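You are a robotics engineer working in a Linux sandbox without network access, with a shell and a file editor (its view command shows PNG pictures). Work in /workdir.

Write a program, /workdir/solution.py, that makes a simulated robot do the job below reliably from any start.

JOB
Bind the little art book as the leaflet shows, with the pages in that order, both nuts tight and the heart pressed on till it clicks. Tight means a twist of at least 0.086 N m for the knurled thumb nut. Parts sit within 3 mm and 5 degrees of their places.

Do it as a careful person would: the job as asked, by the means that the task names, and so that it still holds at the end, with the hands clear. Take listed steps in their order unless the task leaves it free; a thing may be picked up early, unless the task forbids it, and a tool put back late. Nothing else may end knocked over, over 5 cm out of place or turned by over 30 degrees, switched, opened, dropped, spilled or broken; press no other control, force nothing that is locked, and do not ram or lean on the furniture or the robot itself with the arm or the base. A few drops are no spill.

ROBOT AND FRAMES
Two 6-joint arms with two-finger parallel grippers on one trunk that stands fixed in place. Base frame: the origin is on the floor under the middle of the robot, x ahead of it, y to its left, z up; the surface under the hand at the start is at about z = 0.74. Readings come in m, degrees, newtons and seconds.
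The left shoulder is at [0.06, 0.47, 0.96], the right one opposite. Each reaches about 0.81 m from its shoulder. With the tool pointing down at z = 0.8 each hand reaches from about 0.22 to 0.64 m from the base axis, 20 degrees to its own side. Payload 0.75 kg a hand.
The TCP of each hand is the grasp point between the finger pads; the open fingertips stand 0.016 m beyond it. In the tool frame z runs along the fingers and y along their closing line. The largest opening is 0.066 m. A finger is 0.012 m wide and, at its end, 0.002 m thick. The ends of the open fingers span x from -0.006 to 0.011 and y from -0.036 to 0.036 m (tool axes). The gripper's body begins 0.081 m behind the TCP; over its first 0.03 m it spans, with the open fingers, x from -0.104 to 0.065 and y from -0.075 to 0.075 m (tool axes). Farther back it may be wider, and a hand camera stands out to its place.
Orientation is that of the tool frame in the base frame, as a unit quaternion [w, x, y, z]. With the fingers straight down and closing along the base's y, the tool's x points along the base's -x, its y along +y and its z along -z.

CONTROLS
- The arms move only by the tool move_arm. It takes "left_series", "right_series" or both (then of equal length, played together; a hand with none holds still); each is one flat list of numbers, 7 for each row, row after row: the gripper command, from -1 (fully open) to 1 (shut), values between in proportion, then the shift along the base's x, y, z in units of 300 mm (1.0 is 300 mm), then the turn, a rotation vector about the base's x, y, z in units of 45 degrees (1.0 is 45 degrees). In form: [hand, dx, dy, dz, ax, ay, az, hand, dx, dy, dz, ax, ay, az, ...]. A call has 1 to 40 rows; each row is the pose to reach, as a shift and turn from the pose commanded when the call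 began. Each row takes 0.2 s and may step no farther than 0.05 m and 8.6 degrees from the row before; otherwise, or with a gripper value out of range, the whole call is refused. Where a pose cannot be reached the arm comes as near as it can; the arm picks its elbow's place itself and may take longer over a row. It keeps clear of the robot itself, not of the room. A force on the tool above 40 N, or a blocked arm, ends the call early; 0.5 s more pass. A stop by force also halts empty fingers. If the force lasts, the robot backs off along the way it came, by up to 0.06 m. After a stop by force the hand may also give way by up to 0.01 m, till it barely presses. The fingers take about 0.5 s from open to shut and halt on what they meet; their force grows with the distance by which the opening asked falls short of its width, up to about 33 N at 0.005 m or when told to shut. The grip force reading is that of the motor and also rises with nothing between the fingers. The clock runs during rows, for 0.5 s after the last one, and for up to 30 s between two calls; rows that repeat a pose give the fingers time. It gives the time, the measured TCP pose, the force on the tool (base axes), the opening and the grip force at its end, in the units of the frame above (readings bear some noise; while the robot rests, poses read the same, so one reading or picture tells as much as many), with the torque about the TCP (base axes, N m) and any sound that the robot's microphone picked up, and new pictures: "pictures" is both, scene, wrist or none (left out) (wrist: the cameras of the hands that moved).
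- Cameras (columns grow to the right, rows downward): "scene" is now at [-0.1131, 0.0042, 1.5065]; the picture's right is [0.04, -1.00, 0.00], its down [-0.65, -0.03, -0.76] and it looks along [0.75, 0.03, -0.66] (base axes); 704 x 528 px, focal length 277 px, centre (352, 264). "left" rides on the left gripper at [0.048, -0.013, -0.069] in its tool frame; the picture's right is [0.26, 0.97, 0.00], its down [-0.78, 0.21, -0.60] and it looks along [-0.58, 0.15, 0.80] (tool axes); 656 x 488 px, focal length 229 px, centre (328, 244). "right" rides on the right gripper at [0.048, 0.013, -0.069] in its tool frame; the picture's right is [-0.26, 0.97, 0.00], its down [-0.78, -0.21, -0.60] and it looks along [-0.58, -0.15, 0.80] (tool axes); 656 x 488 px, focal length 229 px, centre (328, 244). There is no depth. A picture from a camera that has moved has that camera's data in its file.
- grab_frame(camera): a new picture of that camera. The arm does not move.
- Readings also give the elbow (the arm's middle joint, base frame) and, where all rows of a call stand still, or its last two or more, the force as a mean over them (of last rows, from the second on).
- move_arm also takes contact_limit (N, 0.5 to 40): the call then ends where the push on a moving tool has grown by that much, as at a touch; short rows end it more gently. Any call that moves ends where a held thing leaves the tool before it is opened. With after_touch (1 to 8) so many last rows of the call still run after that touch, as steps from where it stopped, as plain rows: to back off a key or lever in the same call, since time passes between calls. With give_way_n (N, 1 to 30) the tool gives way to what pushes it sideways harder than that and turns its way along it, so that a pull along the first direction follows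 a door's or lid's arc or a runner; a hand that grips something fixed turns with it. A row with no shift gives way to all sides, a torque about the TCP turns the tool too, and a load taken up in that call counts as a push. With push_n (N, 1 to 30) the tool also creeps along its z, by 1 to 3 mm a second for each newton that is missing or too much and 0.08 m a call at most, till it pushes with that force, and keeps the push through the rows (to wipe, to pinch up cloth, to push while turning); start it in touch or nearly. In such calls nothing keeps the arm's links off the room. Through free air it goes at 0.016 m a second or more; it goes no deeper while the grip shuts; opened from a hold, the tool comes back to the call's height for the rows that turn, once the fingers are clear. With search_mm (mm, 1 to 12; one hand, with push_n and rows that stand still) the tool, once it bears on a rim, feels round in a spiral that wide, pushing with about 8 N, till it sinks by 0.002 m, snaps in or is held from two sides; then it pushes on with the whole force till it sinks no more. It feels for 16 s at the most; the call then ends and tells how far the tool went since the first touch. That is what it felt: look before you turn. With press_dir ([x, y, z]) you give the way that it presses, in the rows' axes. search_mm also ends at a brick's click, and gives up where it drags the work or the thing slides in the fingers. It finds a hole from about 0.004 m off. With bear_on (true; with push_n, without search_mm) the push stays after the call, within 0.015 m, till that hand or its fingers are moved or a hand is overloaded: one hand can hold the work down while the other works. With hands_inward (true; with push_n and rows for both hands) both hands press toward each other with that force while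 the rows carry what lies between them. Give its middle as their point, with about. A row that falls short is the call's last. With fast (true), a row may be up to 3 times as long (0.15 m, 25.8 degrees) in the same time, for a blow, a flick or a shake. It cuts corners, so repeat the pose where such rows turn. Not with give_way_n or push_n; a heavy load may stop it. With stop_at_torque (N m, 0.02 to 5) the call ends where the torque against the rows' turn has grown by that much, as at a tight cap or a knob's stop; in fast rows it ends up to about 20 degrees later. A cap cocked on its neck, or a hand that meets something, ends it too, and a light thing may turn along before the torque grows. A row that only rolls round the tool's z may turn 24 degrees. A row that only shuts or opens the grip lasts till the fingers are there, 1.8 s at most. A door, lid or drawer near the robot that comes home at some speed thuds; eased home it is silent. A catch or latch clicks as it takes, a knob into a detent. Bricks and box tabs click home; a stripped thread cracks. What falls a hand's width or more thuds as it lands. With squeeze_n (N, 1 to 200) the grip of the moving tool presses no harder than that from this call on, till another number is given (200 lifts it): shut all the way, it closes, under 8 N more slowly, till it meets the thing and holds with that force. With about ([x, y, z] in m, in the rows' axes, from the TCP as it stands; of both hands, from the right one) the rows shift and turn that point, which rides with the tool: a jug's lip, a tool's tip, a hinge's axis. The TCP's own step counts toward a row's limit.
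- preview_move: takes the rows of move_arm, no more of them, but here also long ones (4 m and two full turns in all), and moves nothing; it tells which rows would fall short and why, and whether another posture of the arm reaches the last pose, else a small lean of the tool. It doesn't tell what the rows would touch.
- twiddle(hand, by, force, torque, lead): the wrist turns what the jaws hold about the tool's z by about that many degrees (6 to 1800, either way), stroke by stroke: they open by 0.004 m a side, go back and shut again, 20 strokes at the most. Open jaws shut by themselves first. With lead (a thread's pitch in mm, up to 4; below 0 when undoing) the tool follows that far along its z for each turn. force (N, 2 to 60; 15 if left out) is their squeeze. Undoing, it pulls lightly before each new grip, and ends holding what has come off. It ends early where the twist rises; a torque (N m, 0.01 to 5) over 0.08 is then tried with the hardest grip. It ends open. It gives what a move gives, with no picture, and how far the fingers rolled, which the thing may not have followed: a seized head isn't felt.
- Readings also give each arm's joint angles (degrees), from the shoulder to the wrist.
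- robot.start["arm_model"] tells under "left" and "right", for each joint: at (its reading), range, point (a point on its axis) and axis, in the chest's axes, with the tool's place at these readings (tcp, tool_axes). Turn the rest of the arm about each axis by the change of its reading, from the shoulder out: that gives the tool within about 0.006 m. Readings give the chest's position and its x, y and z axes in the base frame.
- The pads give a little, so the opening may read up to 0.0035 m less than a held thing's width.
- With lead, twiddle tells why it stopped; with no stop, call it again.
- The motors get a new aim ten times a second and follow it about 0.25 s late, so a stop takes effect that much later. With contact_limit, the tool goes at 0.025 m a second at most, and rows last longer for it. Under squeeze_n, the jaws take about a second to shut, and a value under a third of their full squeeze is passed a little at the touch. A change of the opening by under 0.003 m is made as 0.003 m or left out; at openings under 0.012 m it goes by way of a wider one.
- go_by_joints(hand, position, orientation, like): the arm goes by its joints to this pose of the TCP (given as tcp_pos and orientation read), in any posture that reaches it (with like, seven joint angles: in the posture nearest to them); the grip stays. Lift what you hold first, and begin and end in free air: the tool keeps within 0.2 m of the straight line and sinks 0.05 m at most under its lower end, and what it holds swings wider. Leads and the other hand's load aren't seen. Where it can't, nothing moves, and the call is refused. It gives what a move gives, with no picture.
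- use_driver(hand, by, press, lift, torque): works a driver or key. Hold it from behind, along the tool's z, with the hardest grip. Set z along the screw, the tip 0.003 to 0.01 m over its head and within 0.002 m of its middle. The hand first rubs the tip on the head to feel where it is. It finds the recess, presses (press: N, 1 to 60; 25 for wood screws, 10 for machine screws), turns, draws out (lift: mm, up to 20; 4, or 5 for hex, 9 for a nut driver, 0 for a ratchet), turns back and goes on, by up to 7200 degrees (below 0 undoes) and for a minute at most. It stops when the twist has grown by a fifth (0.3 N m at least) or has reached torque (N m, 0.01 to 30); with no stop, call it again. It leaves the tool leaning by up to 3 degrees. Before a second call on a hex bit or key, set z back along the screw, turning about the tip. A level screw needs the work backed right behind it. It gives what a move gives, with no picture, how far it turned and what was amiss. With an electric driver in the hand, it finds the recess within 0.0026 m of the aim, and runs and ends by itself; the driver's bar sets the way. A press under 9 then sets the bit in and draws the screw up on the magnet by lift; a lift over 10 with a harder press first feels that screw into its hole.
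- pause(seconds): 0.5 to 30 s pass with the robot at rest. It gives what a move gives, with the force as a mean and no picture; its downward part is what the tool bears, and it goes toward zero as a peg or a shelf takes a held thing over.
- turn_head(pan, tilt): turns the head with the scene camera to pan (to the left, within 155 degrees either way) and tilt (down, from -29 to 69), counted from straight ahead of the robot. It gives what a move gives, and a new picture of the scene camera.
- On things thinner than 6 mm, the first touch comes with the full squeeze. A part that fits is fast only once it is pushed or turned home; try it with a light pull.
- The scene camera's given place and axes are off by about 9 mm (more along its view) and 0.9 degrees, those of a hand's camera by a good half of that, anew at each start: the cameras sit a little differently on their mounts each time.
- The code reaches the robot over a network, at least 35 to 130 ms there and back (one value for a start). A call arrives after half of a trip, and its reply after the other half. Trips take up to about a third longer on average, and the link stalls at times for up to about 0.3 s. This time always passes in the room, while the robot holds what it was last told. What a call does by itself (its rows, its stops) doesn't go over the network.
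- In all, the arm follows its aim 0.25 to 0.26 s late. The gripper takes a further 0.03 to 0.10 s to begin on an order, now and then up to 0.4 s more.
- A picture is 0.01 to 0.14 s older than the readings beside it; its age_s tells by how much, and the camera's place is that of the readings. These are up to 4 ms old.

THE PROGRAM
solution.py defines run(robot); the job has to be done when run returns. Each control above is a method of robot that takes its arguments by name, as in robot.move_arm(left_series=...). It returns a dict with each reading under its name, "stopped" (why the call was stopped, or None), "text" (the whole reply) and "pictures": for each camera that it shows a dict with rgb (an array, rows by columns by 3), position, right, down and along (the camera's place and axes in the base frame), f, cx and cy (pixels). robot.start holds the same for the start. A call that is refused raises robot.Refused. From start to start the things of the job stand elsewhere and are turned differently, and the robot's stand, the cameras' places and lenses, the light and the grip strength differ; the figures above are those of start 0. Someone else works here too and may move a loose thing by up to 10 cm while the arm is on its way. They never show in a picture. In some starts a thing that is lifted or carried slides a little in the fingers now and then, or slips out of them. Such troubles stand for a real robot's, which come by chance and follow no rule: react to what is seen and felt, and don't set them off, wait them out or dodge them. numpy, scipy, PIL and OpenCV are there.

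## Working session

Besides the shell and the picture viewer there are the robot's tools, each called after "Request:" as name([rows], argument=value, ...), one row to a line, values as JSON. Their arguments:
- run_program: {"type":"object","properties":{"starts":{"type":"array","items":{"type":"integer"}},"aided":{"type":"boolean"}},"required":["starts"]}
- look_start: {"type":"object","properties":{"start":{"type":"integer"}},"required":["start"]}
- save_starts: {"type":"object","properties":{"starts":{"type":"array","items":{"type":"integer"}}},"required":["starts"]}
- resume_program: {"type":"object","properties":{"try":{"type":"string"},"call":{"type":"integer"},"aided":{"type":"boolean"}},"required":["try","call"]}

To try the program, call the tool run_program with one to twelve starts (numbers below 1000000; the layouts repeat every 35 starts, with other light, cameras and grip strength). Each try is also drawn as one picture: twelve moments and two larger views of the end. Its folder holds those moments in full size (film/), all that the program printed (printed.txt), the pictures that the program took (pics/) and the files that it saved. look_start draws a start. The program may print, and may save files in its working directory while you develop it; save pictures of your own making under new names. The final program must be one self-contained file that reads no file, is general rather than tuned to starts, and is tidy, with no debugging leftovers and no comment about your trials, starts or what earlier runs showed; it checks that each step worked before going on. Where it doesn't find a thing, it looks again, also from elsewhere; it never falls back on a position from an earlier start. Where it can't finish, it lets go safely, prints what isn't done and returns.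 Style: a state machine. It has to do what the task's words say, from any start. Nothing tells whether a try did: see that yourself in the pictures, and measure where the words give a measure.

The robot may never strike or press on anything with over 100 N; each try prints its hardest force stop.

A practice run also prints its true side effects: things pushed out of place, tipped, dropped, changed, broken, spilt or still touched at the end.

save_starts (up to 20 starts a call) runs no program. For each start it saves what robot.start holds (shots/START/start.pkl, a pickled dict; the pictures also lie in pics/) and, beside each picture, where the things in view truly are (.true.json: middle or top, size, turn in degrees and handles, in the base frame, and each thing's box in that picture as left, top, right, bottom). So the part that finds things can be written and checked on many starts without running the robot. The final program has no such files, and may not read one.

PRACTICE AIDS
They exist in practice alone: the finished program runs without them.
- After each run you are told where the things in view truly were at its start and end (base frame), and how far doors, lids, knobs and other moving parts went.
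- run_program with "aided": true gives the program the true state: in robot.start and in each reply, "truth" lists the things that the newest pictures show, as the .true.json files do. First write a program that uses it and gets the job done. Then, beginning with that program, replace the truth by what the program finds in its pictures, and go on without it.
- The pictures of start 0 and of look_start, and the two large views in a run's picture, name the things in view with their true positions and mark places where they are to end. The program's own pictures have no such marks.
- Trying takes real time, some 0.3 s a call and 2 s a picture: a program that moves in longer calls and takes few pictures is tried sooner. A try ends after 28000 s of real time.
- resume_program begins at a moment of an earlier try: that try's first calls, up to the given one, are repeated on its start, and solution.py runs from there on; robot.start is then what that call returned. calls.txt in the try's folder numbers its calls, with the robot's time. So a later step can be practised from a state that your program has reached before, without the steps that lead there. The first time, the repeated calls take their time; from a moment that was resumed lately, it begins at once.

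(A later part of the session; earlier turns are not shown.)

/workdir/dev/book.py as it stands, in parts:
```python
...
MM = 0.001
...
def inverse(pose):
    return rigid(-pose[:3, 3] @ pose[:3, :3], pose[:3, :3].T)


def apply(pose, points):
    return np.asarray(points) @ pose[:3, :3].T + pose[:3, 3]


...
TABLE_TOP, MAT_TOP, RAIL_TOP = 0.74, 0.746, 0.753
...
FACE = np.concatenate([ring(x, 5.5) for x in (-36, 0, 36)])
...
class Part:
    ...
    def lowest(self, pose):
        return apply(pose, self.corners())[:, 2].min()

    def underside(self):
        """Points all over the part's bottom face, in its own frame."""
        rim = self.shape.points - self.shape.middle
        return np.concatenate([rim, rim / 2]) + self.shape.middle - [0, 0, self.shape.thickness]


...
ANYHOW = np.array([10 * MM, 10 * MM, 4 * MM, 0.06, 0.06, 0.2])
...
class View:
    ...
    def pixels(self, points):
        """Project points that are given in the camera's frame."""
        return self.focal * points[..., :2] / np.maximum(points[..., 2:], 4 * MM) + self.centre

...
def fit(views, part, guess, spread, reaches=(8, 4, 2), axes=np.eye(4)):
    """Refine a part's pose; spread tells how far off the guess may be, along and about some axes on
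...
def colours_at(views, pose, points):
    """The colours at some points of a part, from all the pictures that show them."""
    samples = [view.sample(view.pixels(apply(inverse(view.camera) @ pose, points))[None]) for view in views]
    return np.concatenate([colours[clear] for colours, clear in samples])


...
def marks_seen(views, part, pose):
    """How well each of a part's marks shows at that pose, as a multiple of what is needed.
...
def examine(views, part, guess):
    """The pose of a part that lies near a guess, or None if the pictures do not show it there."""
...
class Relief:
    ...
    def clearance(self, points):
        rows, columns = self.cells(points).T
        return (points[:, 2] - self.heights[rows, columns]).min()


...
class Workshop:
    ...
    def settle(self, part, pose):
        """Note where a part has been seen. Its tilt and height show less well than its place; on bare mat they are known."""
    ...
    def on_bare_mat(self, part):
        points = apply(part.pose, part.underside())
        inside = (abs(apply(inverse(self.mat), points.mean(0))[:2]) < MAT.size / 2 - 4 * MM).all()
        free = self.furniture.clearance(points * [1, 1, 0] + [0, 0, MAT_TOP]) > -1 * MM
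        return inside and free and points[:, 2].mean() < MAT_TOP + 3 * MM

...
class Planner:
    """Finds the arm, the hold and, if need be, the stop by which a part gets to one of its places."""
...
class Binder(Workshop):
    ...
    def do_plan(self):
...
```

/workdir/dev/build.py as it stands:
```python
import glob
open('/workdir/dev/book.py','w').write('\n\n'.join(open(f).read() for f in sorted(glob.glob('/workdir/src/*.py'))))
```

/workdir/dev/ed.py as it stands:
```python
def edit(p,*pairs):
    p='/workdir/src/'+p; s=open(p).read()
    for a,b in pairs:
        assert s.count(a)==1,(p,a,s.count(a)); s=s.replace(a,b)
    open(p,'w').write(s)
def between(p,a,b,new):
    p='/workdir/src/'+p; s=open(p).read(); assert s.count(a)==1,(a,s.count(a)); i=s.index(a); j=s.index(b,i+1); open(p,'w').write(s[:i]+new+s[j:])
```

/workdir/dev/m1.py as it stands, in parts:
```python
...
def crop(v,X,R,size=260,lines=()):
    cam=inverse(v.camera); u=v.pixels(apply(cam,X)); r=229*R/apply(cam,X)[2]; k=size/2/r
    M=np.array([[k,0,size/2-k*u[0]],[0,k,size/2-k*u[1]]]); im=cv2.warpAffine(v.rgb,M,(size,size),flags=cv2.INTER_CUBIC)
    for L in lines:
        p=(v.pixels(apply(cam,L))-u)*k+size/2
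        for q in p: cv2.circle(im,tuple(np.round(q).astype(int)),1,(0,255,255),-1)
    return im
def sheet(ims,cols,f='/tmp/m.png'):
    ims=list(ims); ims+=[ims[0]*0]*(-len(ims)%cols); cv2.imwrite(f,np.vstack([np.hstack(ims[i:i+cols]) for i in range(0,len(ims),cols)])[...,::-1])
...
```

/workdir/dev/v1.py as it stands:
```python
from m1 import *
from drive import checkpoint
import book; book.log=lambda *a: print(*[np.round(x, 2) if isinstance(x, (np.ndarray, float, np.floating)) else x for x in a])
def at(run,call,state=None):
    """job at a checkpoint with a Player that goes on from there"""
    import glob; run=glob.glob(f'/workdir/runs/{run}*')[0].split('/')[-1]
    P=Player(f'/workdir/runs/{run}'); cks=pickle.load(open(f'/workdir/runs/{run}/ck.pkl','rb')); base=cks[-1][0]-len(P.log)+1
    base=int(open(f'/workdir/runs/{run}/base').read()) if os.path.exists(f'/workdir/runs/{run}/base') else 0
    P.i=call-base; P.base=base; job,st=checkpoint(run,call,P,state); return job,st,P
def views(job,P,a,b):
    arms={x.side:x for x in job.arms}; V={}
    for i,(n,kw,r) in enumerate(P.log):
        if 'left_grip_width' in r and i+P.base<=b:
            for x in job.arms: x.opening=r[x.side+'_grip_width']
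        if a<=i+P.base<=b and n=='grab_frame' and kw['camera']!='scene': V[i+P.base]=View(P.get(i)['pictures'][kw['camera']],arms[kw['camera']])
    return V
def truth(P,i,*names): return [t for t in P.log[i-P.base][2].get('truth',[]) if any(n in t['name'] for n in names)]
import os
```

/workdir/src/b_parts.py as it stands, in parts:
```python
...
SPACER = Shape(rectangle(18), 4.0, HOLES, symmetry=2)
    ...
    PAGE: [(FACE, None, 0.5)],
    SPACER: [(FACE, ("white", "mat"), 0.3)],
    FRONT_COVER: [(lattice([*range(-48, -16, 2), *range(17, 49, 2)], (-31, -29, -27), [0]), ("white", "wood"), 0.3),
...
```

```bash
cd /workdir/dev; cat > /tmp/a.py <<'E'
import sys; sys.path.insert(0,'/workdir/dev')
from v1 import *
job,st,P=at('054_start110',936,'LOOK')
V=list(views(job,P,936,942).values()); p=job.part
pose,c,s=fit(V,p,p.pose,ANYHOW,(12,8,4,2,2)); print(c,s,marks_seen(V,p,pose))
for v in V:
    px=v.pixels(apply(inverse(v.camera)@pose,FACE)).round().astype(int)
    print(np.median(v.rgb[px[:,1],px[:,0]],0), v.arm.grey if hasattr(v,'arm') else None)
sheet([crop(v,p.middle,0.08,400) for v in V],2)
job,st,P=at('054_start70',612,'LOOK')
V=list(views(job,P,612,618).values()); p=examine(V,job.part,job.part.pose); print(p[:3,3], job.part.pose[:3,3]); job.settle(job.part,p); print(job.part.pose[:3,3], job.on_bare_mat(job.part), job.part.lowest(job.part.pose), len(Planner(job,job.part).starts))
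pts=apply(job.part.pose,job.part.underside()); print(job.furniture.clearance(pts*[1,1,0]+[0,0,MAT_TOP]), apply(inverse(job.mat),pts.mean(0)), job.tracks, pts[:,2].mean())
E
python3 /tmp/a.py
```

```text
150 0.8823529411764706 [np.float64(9.800801277160645), np.float32(0.7968142)]Traceback (most recent call last):
  File "/tmp/a.py", line 8, in <module>
    print(np.median(v.rgb[px[:,1],px[:,0]],0), v.arm.grey if hasattr(v,'arm') else None)
                    ~~~~~^^^^^^^^^^^^^^^^^
IndexError: index 525 is out of bounds for axis 0 with size 488
```

```bash
cd /workdir/dev; cat > /tmp/a.py <<'E'
import sys; sys.path.insert(0,'/workdir/dev')
from v1 import *
job,st,P=at('054_start110',936,'LOOK')
V=list(views(job,P,936,942).values()); p=job.part
pose,c,s=fit(V,p,p.pose,ANYHOW,(12,8,4,2,2)); print(c,s,marks_seen(V,p,pose))
for v in V:
    print(np.median(colours_at([v],pose,FACE),0))
sheet([crop(v,p.middle,0.08,400) for v in V],2)
job,st,P=at('054_start70',612,'LOOK')
V=list(views(job,P,612,618).values()); p=examine(V,job.part,job.part.pose); print(p[:3,3]*1000, job.part.pose[:3,3]*1000); job.settle(job.part,p); print(job.part.pose[:3,3]*1000, job.on_bare_mat(job.part), job.part.lowest(job.part.pose)*1000, len(Planner(job,job.part).starts))
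pts=apply(job.part.pose,job.part.underside()); print(job.furniture.clearance(pts*[1,1,0]+[0,0,MAT_TOP])*1000, apply(inverse(job.mat),pts.mean(0))*1000, np.array(job.tracks)*1000, pts[:,2].mean()*1000)
E
python3 /tmp/a.py
```

```text
150 0.8823529411764706 [np.float64(9.800801277160645), np.float32(0.7968142)]
[1.99 1.91 1.72]
[1.87 1.49 1.13]
[1.74 1.38 1.04]
   examine spacer 2 97 0.68 [5.5  2.89] [452.55  24.38 745.63] [-4.14  0.46  1.5 ]
[452.55  24.38 745.63] [450.39  24.05 749.8 ]
[452.54  24.23 749.  ] True 745.0 0
8.106231685900411e-06 [ 73.86 -74.84  -0.8 ] [-320.53 -175.32  175.15  320.33] 745.0000000000001
```

View /tmp/m.png

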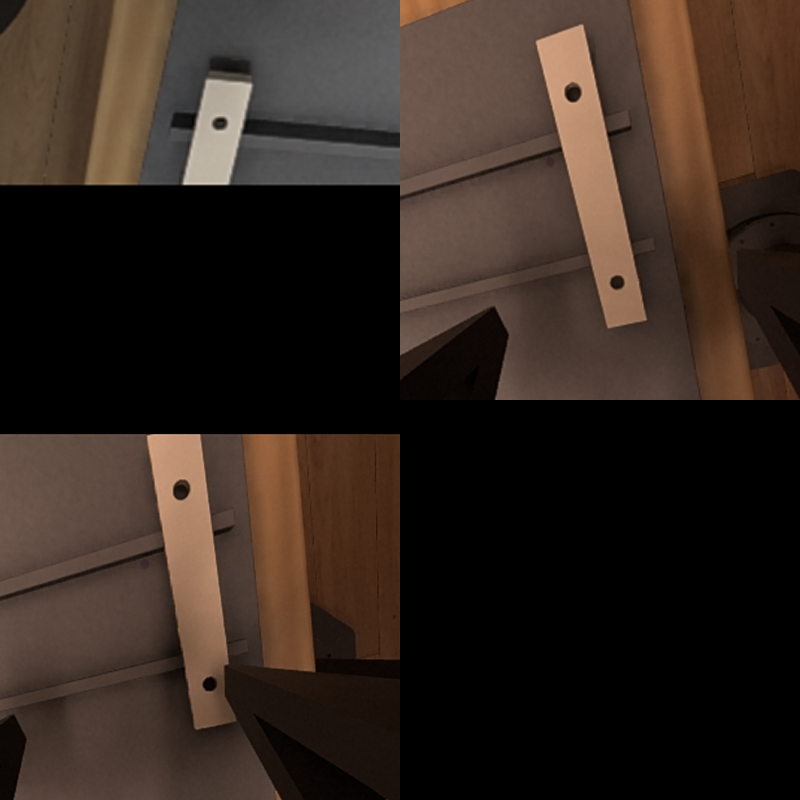

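```bash
cd /workdir; diff old/src_054/e_work.py src/e_work.py; grep -h "examine nut\|examine heart" runs/054_start*/notes.txt | awk '$5>0.4' | head -60
```

```text
25c25
<         self.arm = self.carried = self.held = self.site = None
---
>         self.arm = self.carried = self.held = self.site = self.mat = None
62c62
<         """Note where a part has been seen. The tilt of a small one hardly shows, but on bare mat it has none."""
---
>         """Note where a part has been seen. Its tilt and height show less well than its place; on bare mat they are known."""
66,68c66,69
<         elif part.shape in (NUT, HEART) and self.on_bare_mat(part):
<             half = shift(z=part.shape.thickness / 2)
<             part.pose = levelled(pose @ inverse(half)) @ half
---
>         elif self.mat is not None and self.on_bare_mat(part):
>             middle = shift(*part.shape.middle[:2], -part.shape.thickness / 2)
>             flat = levelled(pose @ middle) @ inverse(middle)
>             part.pose = shift(z=max(0.0, MAT_TOP - 1 * MM - part.lowest(flat))) @ flat
71c72
<         points = apply(levelled(part.pose), part.underside())
---
>         points = apply(part.pose, part.underside())
73c74,75
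<         return inside and abs(points[0, 2] - MAT_TOP) < 3 * MM and self.furniture.clearance(points) > -3 * MM
---
>         free = self.furniture.clearance(points * [1, 1, 0] + [0, 0, MAT_TOP]) > -1 * MM
>         return inside and free and points[:, 2].mean() < MAT_TOP + 3 * MM
   examine nut 6 131 0.75 [3.07] [518.82 241.84 757.33] [ 1.12  1.   17.2 ]
   examine nut 6 92 0.62 [2.29] [273.04  98.62 757.72] [-1.14  1.45 17.17]
   examine heart 6 103 0.65 [3.17] [359.83 127.99 757.08] [-0.61 -0.71 25.76]
   examine heart 4 85 0.73 [3.02] [359.93 128.26 757.39] [-8.91  0.95 25.59]
   examine nut 5 110 0.83 [3.23] [519.21 242.19 757.15] [ 1.    5.5  17.25]
   examine nut 5 128 0.8 [3.16] [273.27  97.75 757.14] [ 1.14  0.05 17.18]
   examine heart 5 104 0.7 [3.08] [359.94 127.99 756.68] [-3.53  0.68 25.67]
   examine nut 2 55 0.86 [2.89] [272.51  98.83 757.09] [-5.34  0.59 17.15]
   examine heart 2 38 0.61 [2.63] [359.75 128.08 756.62] [-9.83 -1.46 25.41]
   examine nut 4 98 0.77 [2.68] [305.23 181.4  756.59] [ 0.66 -2.04 17.16]
   examine nut 6 157 0.82 [3.12] [518.82 241.83 757.4 ] [ 0.3   5.45 17.26]
   examine nut 6 121 0.63 [2.24] [304.69 181.32 757.04] [-1.14 -1.8  17.18]
   examine heart 6 108 0.58 [2.85] [296.34 145.46 756.34] [ 0.28  0.72 90.03]
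   examine nut 6 160 0.89 [3.3] [526.96 -44.36 756.98] [-1.84  5.56 -0.09]
   examine nut 6 143 0.81 [3.12] [606.27  48.41 751.79] [ 5.51 11.19 17.73]
   examine heart 6 106 0.58 [3.23] [583.62 220.29 756.26] [-0.82  4.83  3.07]
   examine nut 2 59 0.92 [3.49] [605.83  47.78 750.49] [ 4.3   1.23 16.87]
   examine nut 2 59 0.92 [3.32] [605.93  47.73 750.3 ] [ 3.93  0.59 16.82]
   examine heart 2 39 0.63 [3.21] [583.45 219.61 757.9 ] [0.06 7.94 3.27]
   examine nut 2 36 0.56 [1.76] [443.15 -22.93 756.02] [ 0.55  0.84 16.87]
   examine nut 2 45 0.7 [2.82] [370.16  91.06 757.3 ] [-2.97 -3.55 16.96]
   examine nut 2 58 0.91 [3.2] [525.85 -45.28 756.85] [ 3.77 -3.69 -0.21]
   examine nut 2 43 0.67 [3.03] [305.67 -29.07 757.32] [ 0.94 -1.44 -0.1 ]
   examine heart 2 45 0.73 [3.3] [511.12 145.98 757.92] [0.2  0.22 1.89]
   examine nut 6 152 0.85 [2.95] [526.68 174.01 757.41] [ 1.09  3.17 17.22]
   examine nut 6 129 0.76 [2.51] [453.75  31.51 756.06] [ 6.27 -1.8  17.09]
   examine heart 6 109 0.61 [3.01] [397.62  65.69 756.44] [  0.14  -0.78 172.6 ]
   examine nut 2 44 0.69 [2.55] [454.41  31.69 756.98] [-0.06  0.19 17.09]
   examine heart 3 52 0.58 [2.96] [397.7   66.28 757.19] [ -0.25   0.7  171.84]
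   examine heart 2 45 0.73 [3.11] [397.78  66.13 757.37] [ -2.14  -0.01 171.93]
   examine heart 3 60 0.67 [3.08] [530.2  118.26 756.21] [  2.33   0.71 -98.63]
   examine nut 6 116 0.66 [3.2] [515.14  93.65 755.89] [-2.93 11.06 -0.28]
   examine nut 6 154 0.8 [2.58] [274.7  260.99 757.69] [-2.26  0.02 17.19]
   examine nut 2 42 0.66 [2.3] [512.81  93.28 757.01] [ 1.08 -0.65 -0.29]
   examine heart 1 13 0.42 [3.23] [ 428.64 -154.92  749.42] [  -4.09   12.96 -128.98]
   examine heart 1 13 0.42 [3.23] [ 428.64 -154.92  749.42] [  -4.09   12.96 -128.98]
   examine heart 1 15 0.48 [3.21] [ 461.01 -169.51  763.34] [ 0.58  1.92 49.55]
   examine heart 2 38 0.61 [1.52] [ 270.99 -179.69  753.87] [ -3.47  18.88 178.49]
   examine heart 2 44 0.71 [2.92] [ 271.33 -179.4   754.46] [ -2.46  22.63 175.35]
   examine nut 2 50 0.78 [2.96] [275.   260.99 758.13] [-0.47 -1.05 17.19]
   examine nut 2 37 0.58 [1.13] [513.3   92.4  758.34] [ 2.49 -0.96 -0.31]
   examine nut 2 46 0.72 [3.04] [383.04  18.   757.94] [-2.24  1.14 -0.31]
   examine heart 2 43 0.69 [3.02] [326.07 -48.11 757.42] [ -6.23   0.47 177.83]
   examine nut 6 163 0.85 [3.26] [512.39 378.69 756.74] [ 0.62  3.54 17.21]
   examine nut 6 146 0.78 [2.25] [450.23 221.77 757.43] [-5.22  4.52 -0.21]
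   examine heart 6 123 0.72 [3.2] [350.01 161.04 757.36] [-1.87  0.04 42.9 ]
   examine nut 2 46 0.72 [2.84] [511.46 378.65 757.51] [-1.02  1.39 17.22]
   examine nut 2 48 0.75 [2.91] [489.59 358.2  757.77] [ 0.73 -1.75 17.2 ]
   examine nut 2 49 0.77 [2.92] [449.37 221.13 758.21] [-2.   -0.53 -0.2 ]
   examine heart 2 44 0.71 [2.73] [349.5  160.7  757.11] [-11.13  -1.64  43.28]
   examine nut 6 132 0.69 [3.12] [574.62 347.45 757.94] [1.42 9.87 0.12]
   examine nut 6 133 0.74 [2.5] [401.63  86.77 757.19] [ 5.11 -5.47 -0.24]
   examine heart 6 120 0.65 [3.03] [451.47 217.25 757.38] [  -2.07   -0.23 -136.52]
   examine nut 2 38 0.59 [3.05] [403.46  87.44 756.21] [-1.63  3.15 -0.29]
   examine nut 2 42 0.66 [3.07] [574.67 348.09 755.73] [-0.28 -1.65  0.13]
   examine nut 2 38 0.59 [3.16] [421.5   82.59 757.51] [-2.27 -1.99 -0.2 ]
   examine heart 2 37 0.6 [2.77] [451.5  218.42 756.81] [  -0.05    0.37 -136.96]
   examine nut 6 89 0.49 [3.07] [257.1  -45.93 755.56] [ 0.27 14.67  0.03]
   examine nut 6 117 0.61 [2.74] [271.56  81.09 758.07] [ 2.07  0.63 17.2 ]
   examine heart 6 111 0.63 [3.1] [382.2   72.87 757.34] [ 1.93 -2.44 32.17]
```

```bash
cd /workdir; python3 - <<'E'
import sys; sys.path.insert(0,'/workdir/dev')
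from ed import *
edit('b_parts.py',('(FACE, ("white", "mat"), 0.3)','(FACE, ("white", "wood", "mat"), 0.3)'))
edit('e_work.py',('MAT_TOP - 1 * MM - part.lowest(flat)','MAT_TOP - part.lowest(flat)'))
E
python3 dev/build.py; cd dev; cat > /tmp/a.py <<'E'
import sys; sys.path.insert(0,'/workdir/dev')
from v1 import *
job,st,P=at('054_start110',936,'LOOK')
V=list(views(job,P,936,942).values()); print(examine(V,job.part,job.part.pose) is not None)
job,st,P=at('054_start70',612,'LOOK')
V=list(views(job,P,612,618).values()); p=examine(V,job.part,job.part.pose); job.settle(job.part,p); print(job.part.pose[:3,3], len(Planner(job,job.part).starts))
job,st,P=at('054_start70',1097,'PLAN')
sp=[p for p in job.loose if p.shape is SPACER][0]; job.settle(sp,sp.pose); job.doubted=None; print(job.do_plan())
E
python3 /tmp/a.py; cat ../solution.py; ls ../runs | tail -14; df -h /workdir | tail -1
```

```text
   examine spacer 2 120 0.88 [10.54  3.12] [ 270.25 -193.48  756.55] [ 1.16  0.26 87.91]
True
   examine spacer 2 97 0.68 [5.5  3.14] [452.55  24.38 745.63] [-4.14  0.46  1.5 ]
[0.45 0.02 0.75] 28
PLAN spacer left BIND [452.05  25.63 750.  ] [467.8  149.27 800.5 ] 3.86
State.LOOK
import sys; sys.path.insert(0,'/workdir/dev')
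from drive import *
def run(robot): drive(robot)
052_start42
053_start42
054_start110
054_start114
054_start70
054_start73
054_start77
054_start78
054_start80
054_start81
054_start85
054_start86
054_start87
054_start89
/dev/vda        252G   13G   70G  15% /
```

```bash
cd /workdir; cat src/a_core.py
```

```text
"""Bind the art book: stack pages, spacers and front cover on the posts, screw on the nuts, press on the heart."""

import contextlib
import functools
import itertools
from dataclasses import dataclass, replace
from enum import Enum, auto

import cv2
import numpy as np
from scipy.ndimage import gaussian_filter1d, map_coordinates
from scipy.spatial.transform import Rotation

np.set_printoptions(linewidth=200, suppress=True)  #DEV
MM = 0.001
DEG = np.pi / 180


def log(*a):  #DEV
    with open("notes.txt", "a") as f:  #DEV
        print(*[np.round(x, 2) if isinstance(x, (np.ndarray, float, np.floating)) else x for x in a], file=f)  #DEV


class Setback(Exception):
    """A step has not worked; the state machine decides how to go on."""


# ---------------------------------------------------------------------------------------------
# Poses, as 4 x 4 matrices
# ---------------------------------------------------------------------------------------------

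def shift(x=0.0, y=0.0, z=0.0):
    pose = np.eye(4)
    pose[:3, 3] = x, y, z
    return pose


def turn(axis, angle):
    i, j = {"x": (1, 2), "y": (2, 0), "z": (0, 1)}[axis]
    pose = np.eye(4)
    pose[i, i] = pose[j, j] = np.cos(angle)
    pose[j, i], pose[i, j] = np.sin(angle), -np.sin(angle)
    return pose


def rigid(position, rotation):
    pose = shift(*position)
    pose[:3, :3] = rotation
    return pose


def nudge(step):
    """The pose for a shift (step[:3]) and a rotation vector (step[3:])."""
    return rigid(step[:3], cv2.Rodrigues(np.array(step[3:], float))[0])


def inverse(pose):
    return rigid(-pose[:3, 3] @ pose[:3, :3], pose[:3, :3].T)


def apply(pose, points):
    return np.asarray(points) @ pose[:3, :3].T + pose[:3, 3]


def gap(start, end):
    """Shift and rotation vector from one pose to another, in the axes that both are given in."""
    rotation = Rotation.from_matrix(end[:3, :3] @ start[:3, :3].T)
    return np.r_[end[:3, 3] - start[:3, 3], rotation.as_rotvec()]


def moved(pose, step):
    """The pose after a step as gap gives it."""
    return rigid(pose[:3, 3] + step[:3], nudge(step)[:3, :3] @ pose[:3, :3])


def level(x, y, z, yaw):
    return shift(x, y, z) @ turn("z", yaw)


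def yaw_of(pose):
    return np.arctan2(pose[1, 0], pose[0, 0])


def levelled(pose):
    return level(*pose[:3, 3], yaw_of(pose))


def wrap(angle):
    return (angle + np.pi) % (2 * np.pi) - np.pi


def distance(a, b):
    """Distance of two poses as seen from above."""
    return np.hypot(*(a[:2, 3] - b[:2, 3]))


def pointing(yaw, lean=0.0):
    """A tool that points down. At yaw 0 its camera is on the robot's side; a lean about the
    closing line takes the wrist toward the camera's side."""
    return turn("z", yaw) @ turn("y", np.pi - lean)


# ---------------------------------------------------------------------------------------------
# The arms
# ---------------------------------------------------------------------------------------------

UPPER_ARM = np.array([0.06, 0.0, 0.3])
FOREARM, HAND = 0.3, 0.1998
WRIST_REACH = 0.595
FULL_OPENING, ROLL_RANGE = 0.066, 158 * DEG
FINGERTIP, PAD_WIDTH = np.array([3.4, 0.0, 16.3]) * MM, 13 * MM
LINK_MASSES = 0.8, 0.7, 0.9
# A joint trails its aim by sag + sense * friction; both grow with the joint's load (deg, deg / N m).
SAG = np.array([[0, -0.146, 0.457, 0.016, 0, 0], [0, -0.139, -0.3, -0.67, -0.24, 0]]) * DEG
COMPLIANCE = np.array([1.2, 0.22, 0.27, 1.0, 0.35, 7.0]) * DEG
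FRICTION = np.array([[0.18, 0.104, 0.2, 0.05, 0.05, 0.3], [0, 0.081, 0.053, 0.34, 0.39, 0]]) * DEG


def pose_read(reply, side):
    w, x, y, z = reply[side + "_orientation"]
    return rigid(reply[side + "_tcp_pos"], Rotation.from_quat([x, y, z, w]).as_matrix())


def camera_given(picture):
    axes = np.array([picture["right"], picture["down"], picture["along"]]).T
    return rigid(picture["position"], Rotation.from_matrix(axes).as_matrix())


class Arm:
    """One arm: its kinematics, the flaws of its readings, and moves that make up for friction."""

    # The flaws are what the readings do not show: joint zeros, the shoulder's pose, the camera's mount.
    spread = np.r_[[3 * DEG] * 6, [6 * MM] * 3, [0.5 * DEG] * 3, [5 * MM] * 3, [0.5 * DEG] * 3]

    def __init__(self, robot, side):
        self.robot, self.side = robot, side
        self.sign = 1 if side == "left" else -1
        model = robot.start["arm_model"][side]
        self.shoulder = np.round(np.add(robot.start["chest position"], model["point"][1]), 3)
        self.limits = np.delete(model["range"], 2, axis=0).T * DEG
        self.mount = rigid(
            np.array([47.8, -12.7 * self.sign, -69.4]) * MM,
            Rotation.from_matrix([[0.2559 * self.sign, -0.7756, -0.5772],
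                                  [0.9667, 0.2053 * self.sign, 0.1528 * self.sign],
                                  [0.0, -0.5969, 0.8022]]).as_matrix())
        self.flaws = np.zeros(18)
        self.grip, self.clicked = -1.0, False
        self.bias, self.pictures = np.zeros(3), 0
        self.extra_lag = {1: np.zeros(6), -1: np.zeros(6)}
        self.note(robot.start)
        self.lose_aim()

    # Kinematics

    def chain(self, q):
        """The frames of the six joints for the ideal arm; the last one is the tool's."""
        base = shift(*self.shoulder) @ turn("z", -self.sign * q[0])
        upper = base @ turn("y", q[1])
        elbow = upper @ shift(*UPPER_ARM) @ turn("y", q[2])
        fore = elbow @ shift(z=FOREARM) @ turn("z", -self.sign * q[3])
        wrist = fore @ turn("y", q[4])
        return base, upper, elbow, fore, wrist, wrist @ shift(z=HAND) @ turn("z", -self.sign * q[5])

    def ideal_joints(self, tool):
        wrist = tool[:3, 3] - HAND * tool[:3, 2] - self.shoulder
        span, upper = np.linalg.norm(wrist), np.linalg.norm(UPPER_ARM)
        kink = np.arctan2(UPPER_ARM[0], UPPER_ARM[2])
        bend = np.arccos(np.clip((span**2 - upper**2 - FOREARM**2) / (2 * upper * FOREARM), -1, 1))
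        pan = np.arctan2(wrist[1], wrist[0])
        lift = (np.arccos(wrist[2] / span) - kink
                - np.arctan2(FOREARM * np.sin(bend), upper + FOREARM * np.cos(bend)))
        rest = (turn("z", pan) @ turn("y", lift + bend + kink))[:3, :3].T @ tool[:3, :3]
        return np.array([-self.sign * pan, lift, bend + kink,
                         -self.sign * np.arctan2(rest[1, 2], rest[0, 2]),
                         np.arccos(np.clip(rest[2, 2], -1, 1)),
                         -self.sign * np.arctan2(rest[2, 1], -rest[2, 0])])

    def footing(self, flaws):
        return shift(*self.shoulder) @ nudge(flaws[6:12]) @ shift(*-self.shoulder)

    def tool_at(self, q, flaws=None):
        """Where the tool truly is when the joints read q."""
        flaws = self.flaws if flaws is None else flaws
        return self.footing(flaws) @ self.chain(q + flaws[:6])[-1]

    def camera_in_tool(self):
        return moved(self.mount, self.flaws[12:])

    def camera_at(self, q, flaws):
        return self.tool_at(q, flaws) @ moved(self.mount, flaws[12:])

    def joints_for(self, tool):
        """The joint readings that truly put the tool there."""
        return self.ideal_joints(inverse(self.footing(self.flaws)) @ tool) - self.flaws[:6]

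    def spare(self, tool):
        """How much reach is left at that pose; negative where the arm cannot get there."""
        q = self.joints_for(tool)
        margins = np.minimum(q - self.limits[0], self.limits[1] - q)
        if np.delete(margins, 1).min() < 4 * DEG:
            return -1.0
        wrist = apply(inverse(self.footing(self.flaws)) @ tool, [0, 0, -HAND])
        return min(WRIST_REACH - np.linalg.norm(wrist - self.shoulder),
                   WRIST_REACH - np.linalg.norm(self.chain(q)[3][:3, 3] - self.shoulder) + 6 * MM,
                   0.3 * (margins[1] - 0.7 * DEG), 0.2 * (q[4] - 9 * DEG))

    def outward(self, tool):
        """The level direction from the shoulder to the wrist."""
        way = (apply(tool, [0, 0, -HAND]) - self.shoulder) * [1, 1, 0]
        return way / np.linalg.norm(way)

    def drawn_in(self, tool):
        """That pose, moved toward the shoulder if it lies a little out of reach."""
        return shift(*self.outward(tool) * 1.3 * np.clip(self.spare(tool), -0.1, 0)) @ tool

    @property
    def tool(self):
        return self.tool_at(self.joints)

    def torques(self, frames, point, weight):
        """What a weight at a point does about each joint's axis."""
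        axes = [frame[:3, 1] if k in (1, 2, 4) else -self.sign * frame[:3, 2] for k, frame in enumerate(frames)]
        return (axes * np.cross(point - np.array(frames)[:, :3, 3], [0, 0, -weight])).sum(1)

    def lag(self, q, sense):
        """How far each joint's aim has to lie beyond q while the joint runs in that sense."""
        frames = self.chain(q)
        _, shoulder, elbow, wrist, *_ = (frame[:3, 3] for frame in frames)
        centres = (shoulder + elbow) / 2, (elbow + wrist) / 2, apply(frames[4], [0, 0, 0.08])
        load = sum(self.torques(frames, centre, 9.81 * mass) * (np.arange(6) < joints)
                   for mass, centre, joints in zip(LINK_MASSES, centres, (2, 3, 5)))
        extra = ((1 + sense) * self.extra_lag[1] + (1 - sense) * self.extra_lag[-1]) / 2
        return SAG[0] + SAG[1] * load + sense * (FRICTION[0] + FRICTION[1] * abs(load)) + extra

    # Moves

    def note(self, reply):
        """Take in a reply. Joint angles and tool pose are both rounded, so they are fitted together."""
        self.reply = reply
        q = np.delete(reply[self.side + "_joint angles"], 2) * DEG
        here, rounding = self.chain(q)[-1], np.array([0.1 * MM] * 3 + [0.115 * DEG] * 3)
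        slopes = np.array([gap(here, self.chain(q + 1e-4 * unit)[-1]) / 1e-4 / rounding for unit in np.eye(6)]).T
        miss = gap(here, shift(*self.bias) @ pose_read(reply, self.side)) / rounding
        self.joints = q + np.linalg.solve(slopes.T @ slopes + np.eye(6) / (0.1 * DEG) ** 2, slopes.T @ miss)
        self.opening = reply[self.side + "_grip_width"]
        self.force = np.array(reply[self.side + "_force"])  #DEV
        self.clicked |= any(sound in reply["text"] for sound in ("click", "snap"))
        if [l for l in reply["text"].split("\n") if "heard" in l]:  #DEV
            log("  SOUND", [l for l in reply["text"].split("\n") if not l.startswith(("left", "right", "chest", "head", "t:"))], [k for k in reply if not k.startswith(("left", "right"))])  #DEV
        return reply

    def photograph(self):
        """Take a picture. The camera's place in it shows by how much the tool's reading is biased."""
        picture = self.robot.grab_frame(camera=self.side)["pictures"][self.side]
        self.pictures += 1
        bias = gap(pose_read(self.reply, self.side), camera_given(picture) @ inverse(self.mount))[:3]
        self.bias += (np.clip(bias, -2 * MM, 2 * MM) - self.bias) / self.pictures
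        return picture

    def lose_aim(self):
        """Rows count from the motors' last aim. After a stop it can only be estimated."""
        self.sense, self.preload, self.aim_known = np.zeros(6), 0.0, False
        self.aim = self.chain(self.joints + self.lag(self.joints, self.sense))[-1]

    def take_aim(self):
        """Give the arm an absolute aim at its present place, so that later rows have a known origin."""
        self.lose_aim()
        self.aim_known = True
        x, y, z, w = Rotation.from_matrix(self.aim[:3, :3]).as_quat().tolist()
        self.note(self.robot.go_by_joints(hand=self.side, position=self.aim[:3, 3].tolist(), orientation=[w, x, y, z]))

    def play(self, aims, **options):
        """Play aims (poses of the ideal arm) as rows. Returns whether they ran without a stop on torque."""
        for first in range(0, len(aims), 40):
            rows = []
            for aim in aims[first:first + 40]:
                step = gap(self.aim, aim) / ([0.3] * 3 + [45 * DEG] * 3)
                rows += [float(self.grip), *np.round(step, 7).tolist()]
            self.note(self.robot.move_arm(**{self.side + "_series": rows}, **options))
            self.aim = aim
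            stopped = self.reply["stopped"] or "out of reach" in self.reply["text"] and "out of reach"
            if stopped:
                log("   STOPPED", stopped, [line for line in self.reply["text"].split("\n") if "reach" in line])  #DEV
                self.lose_aim()
                if "torque grew" in stopped:
                    return False
                raise Setback("a move was cut short: " + stopped)
        return True

    def line(self, start, end, shares):
        """Poses on the straight way between two others; the tool turns as the joints take it."""
        first, last = self.joints_for(start), self.joints_for(end)
        return [rigid(start[:3, 3] + share * (end - start)[:3, 3], self.tool_at(first + share * (last - first))[:3, :3])
                for share in shares]

    def glide(self, *goals, speed=0.12):
        """Take the tool along straight lines through true poses; good to a millimetre or two."""
        aims, here, self.preload = [self.aim], self.tool, 0.0
        q = start = last = self.joints
        for goal in goals:
            way, change = (goal - here)[:3, 3], self.joints_for(goal) - self.joints_for(here)
            rows = int(max(np.linalg.norm(way) / (0.2 * speed), abs(change).max() / (6 * DEG))) + 2
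            for pose in self.line(here, goal, (1 - np.cos(np.linspace(0, np.pi, rows + 1)[1:])) / 2):
                q = self.joints_for(pose)
                running = abs(q - last) > 0.05 * DEG
                self.sense, last = np.where(running, np.sign(q - last), self.sense), np.where(running, q, last)
                origin = aims[-1]
                step = gap(origin, self.chain(q + self.lag(q, self.sense))[-1])
                pieces = int(max(np.linalg.norm(step[:3]) / 0.045, np.linalg.norm(step[3:]) / (8 * DEG))) + 1
                aims += [moved(origin, step * (k + 1) / pieces) for k in range(pieces)]
            here = goal
        self.play(aims[1:])
        miss = np.clip(q - self.joints, -0.4 * DEG, 0.4 * DEG) * (abs(q - start) > 0.5 * DEG)
        for sense, extra in self.extra_lag.items():
            extra += 0.15 * miss * (self.sense == sense)

    def rise(self, height):
        self.glide(self.drawn_in(shift(z=height) @ self.tool), speed=0.07)

    def creep(self, step):
        """Shift the aim without turning it. The motors follow that far more finely than a turn,
        provided that the joints already run in that sense."""
        ideal = self.chain(self.joints)[-1]
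        probes = [self.ideal_joints(shift(*unit * MM) @ ideal) for unit in np.eye(3)]
        slopes = np.array([self.tool_at(q)[:3, 3] - self.tool[:3, 3] for q in probes]).T / MM
        before = self.joints
        self.play([shift(*np.linalg.solve(slopes, step)) @ self.aim])
        self.sense = np.where(abs(self.joints - before) > 0.15 * DEG, np.sign(self.joints - before), self.sense)

    def approach(self, tool):
        """Axes (outward, sideways, up) for coming down to a pose, and how steep the way has to be
        for the shoulder and the forearm's roll to run as they will in a descent after it."""
        outward = self.outward(tool)
        axes = np.array([outward, np.cross([0, 0, 1], outward), [0, 0, 1]])
        above = shift(*np.array([2, 0, 20]) * MM @ axes) @ tool
        out, side, up = (self.joints_for(above) - self.joints_for(shift(*-axis * MM) @ above) for axis in axes)
        axes[1] *= 1 if side[3] * up[3] > 0 else -1
        return axes, np.clip(1.3 * out[1] / max(-up[1], 1e-5), 1.5, 30)

    def home_in(self, goal, held, tolerance, tries=6):
        """Bring the frame `held` (given in the tool) onto goal. It comes down from one side, so that
        no joint has to reverse on the way or in a descent after it. Returns the sideways miss."""
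        tool = goal @ inverse(held)
        axes, steepness = self.approach(tool)
        slant = np.array([min(1, 4 / steepness), 0.8, min(4, steepness)]) * MM
        for left in reversed(range(tries)):
            self.glide(*(shift(*(lead * slant + [0, 0, rise * MM]) @ axes) @ tool for lead, rise in ((6.5, 11), (3, 7))),
                       speed=0.06)
            if left and abs(gap(self.tool @ held, goal)[5]) > tolerance / (50 * MM):
                continue
            for lead, rise in (1.5, 4.5), (0.7, 2.5), (0.35, 1), *[(0.25, -0.25 * min(4, steepness))] * 2:
                miss = axes @ gap(self.tool @ held, goal)[:3]
                step = np.minimum(miss + lead * slant + [0, 0, rise * MM], 0)
                step[0] = max(step[0], step[2] / steepness)
                log("      home", lead, miss * 1000)  #DEV
                if step[2] < -0.6 * MM:
                    self.creep(step @ axes)
            miss = np.hypot(*gap(self.tool @ held, goal)[:2])
            log("    homed", self.side, round(steepness, 1), axes @ gap(self.tool @ held, goal)[:3] * 1000, gap(self.tool @ held, goal)[3:] / DEG)  #DEV
            if miss < tolerance:
                break
        return miss

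    def sink(self, depth, stride=5 * MM):
        """Go straight down by depth, or till something bears the hand. Returns what is left of the way."""
        goal = self.tool[2, 3] - depth
        while (left := self.tool[2, 3] - goal) > 0.5 * MM and self.preload < 3 * MM:
            step = min(left, stride)
            self.creep([0, 0, -step])
            self.preload = max(0.0, self.preload + step - left + self.tool[2, 3] - goal)
        return self.tool[2, 3] - goal

    def ease(self):
        """Take back a push, so that the hand stays where it is when it lets go."""
        if self.preload > 1.5 * MM:
            self.creep([0, 0, self.preload])
        self.preload = 0.0

    def wiggle(self, angle):
        """Roll the wrist to and fro, all else staying as it is."""
        height = self.tool[2, 3]
        self.play([self.aim @ turn("z", share * angle) for share in (1, 1, 0, -1, -1, 0, 1, 1, 0, -1, -1, 0)])
        self.preload = min(2 * MM, max(0.0, self.preload + self.tool[2, 3] - height))

    def bear_down(self, force, depth=0.0):
        """Push straight down with about that force on what the tool rests on, or will within depth."""
        q = self.joints_for(shift(z=-depth) @ self.tool)
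        frames = self.chain(q + self.flaws[:6])
        self.sense, self.preload = np.zeros(6), 0.0
        q += self.lag(q, self.sense) + COMPLIANCE * self.torques(frames, frames[-1][:3, 3], force)
        step = gap(self.aim, self.chain(q)[-1])
        rows = int(np.linalg.norm(step[:3]) / (3 * MM)) + 1
        self.play([moved(self.aim, step * (k + 1) / rows) for k in range(rows)])

    @property
    def twist(self):
        """The torque against screwing in, with the wrist's own friction."""
        return -np.dot(self.reply[self.side + "_ft_torque"], pose_read(self.reply, self.side)[:3, 2])

    def wound_back(self, tool):
        """That pose with the wrist rolled back as far as it goes, ready to screw something in."""
        return tool @ turn("z", self.sign * self.joints_for(tool)[5] - ROLL_RANGE)

    @property
    def roll_left(self):
        return ROLL_RANGE + self.sign * self.joints[5]

    def roll(self, angle, step, **options):
        """Roll the wrist as for screwing in. Returns whether it ran without a stop on torque."""
        rolls = np.linspace(0, angle, int(angle / step) + 2)[1:]
        return self.play([self.aim @ turn("z", roll) for roll in rolls], **options)

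    def work_fingers(self, grip, rolls=(0.0, 0.0), **options):
        """Move the fingers, the hand staying in place. One that presses on something may count as short of its pose then."""
        self.grip = grip
        try:
            self.play([self.aim @ turn("z", roll) for roll in rolls], **options)
        except Setback:
            self.take_aim()

    def set_opening(self, opening, **options):
        self.work_fingers(float(np.clip(1 - 2 * opening / FULL_OPENING, -1, 1)), **options)

    def squeeze(self, force):
        self.work_fingers(1.0, squeeze_n=force)

    def grips(self, width):
        return self.grip == 1 and -4 * MM < self.opening - width < 2.5 * MM

    def release(self, **options):
        self.set_opening(self.opening + 14 * MM, **options)
```

```bash
cd /workdir; cp -r src old/src_055
```

```text
(no output)
```

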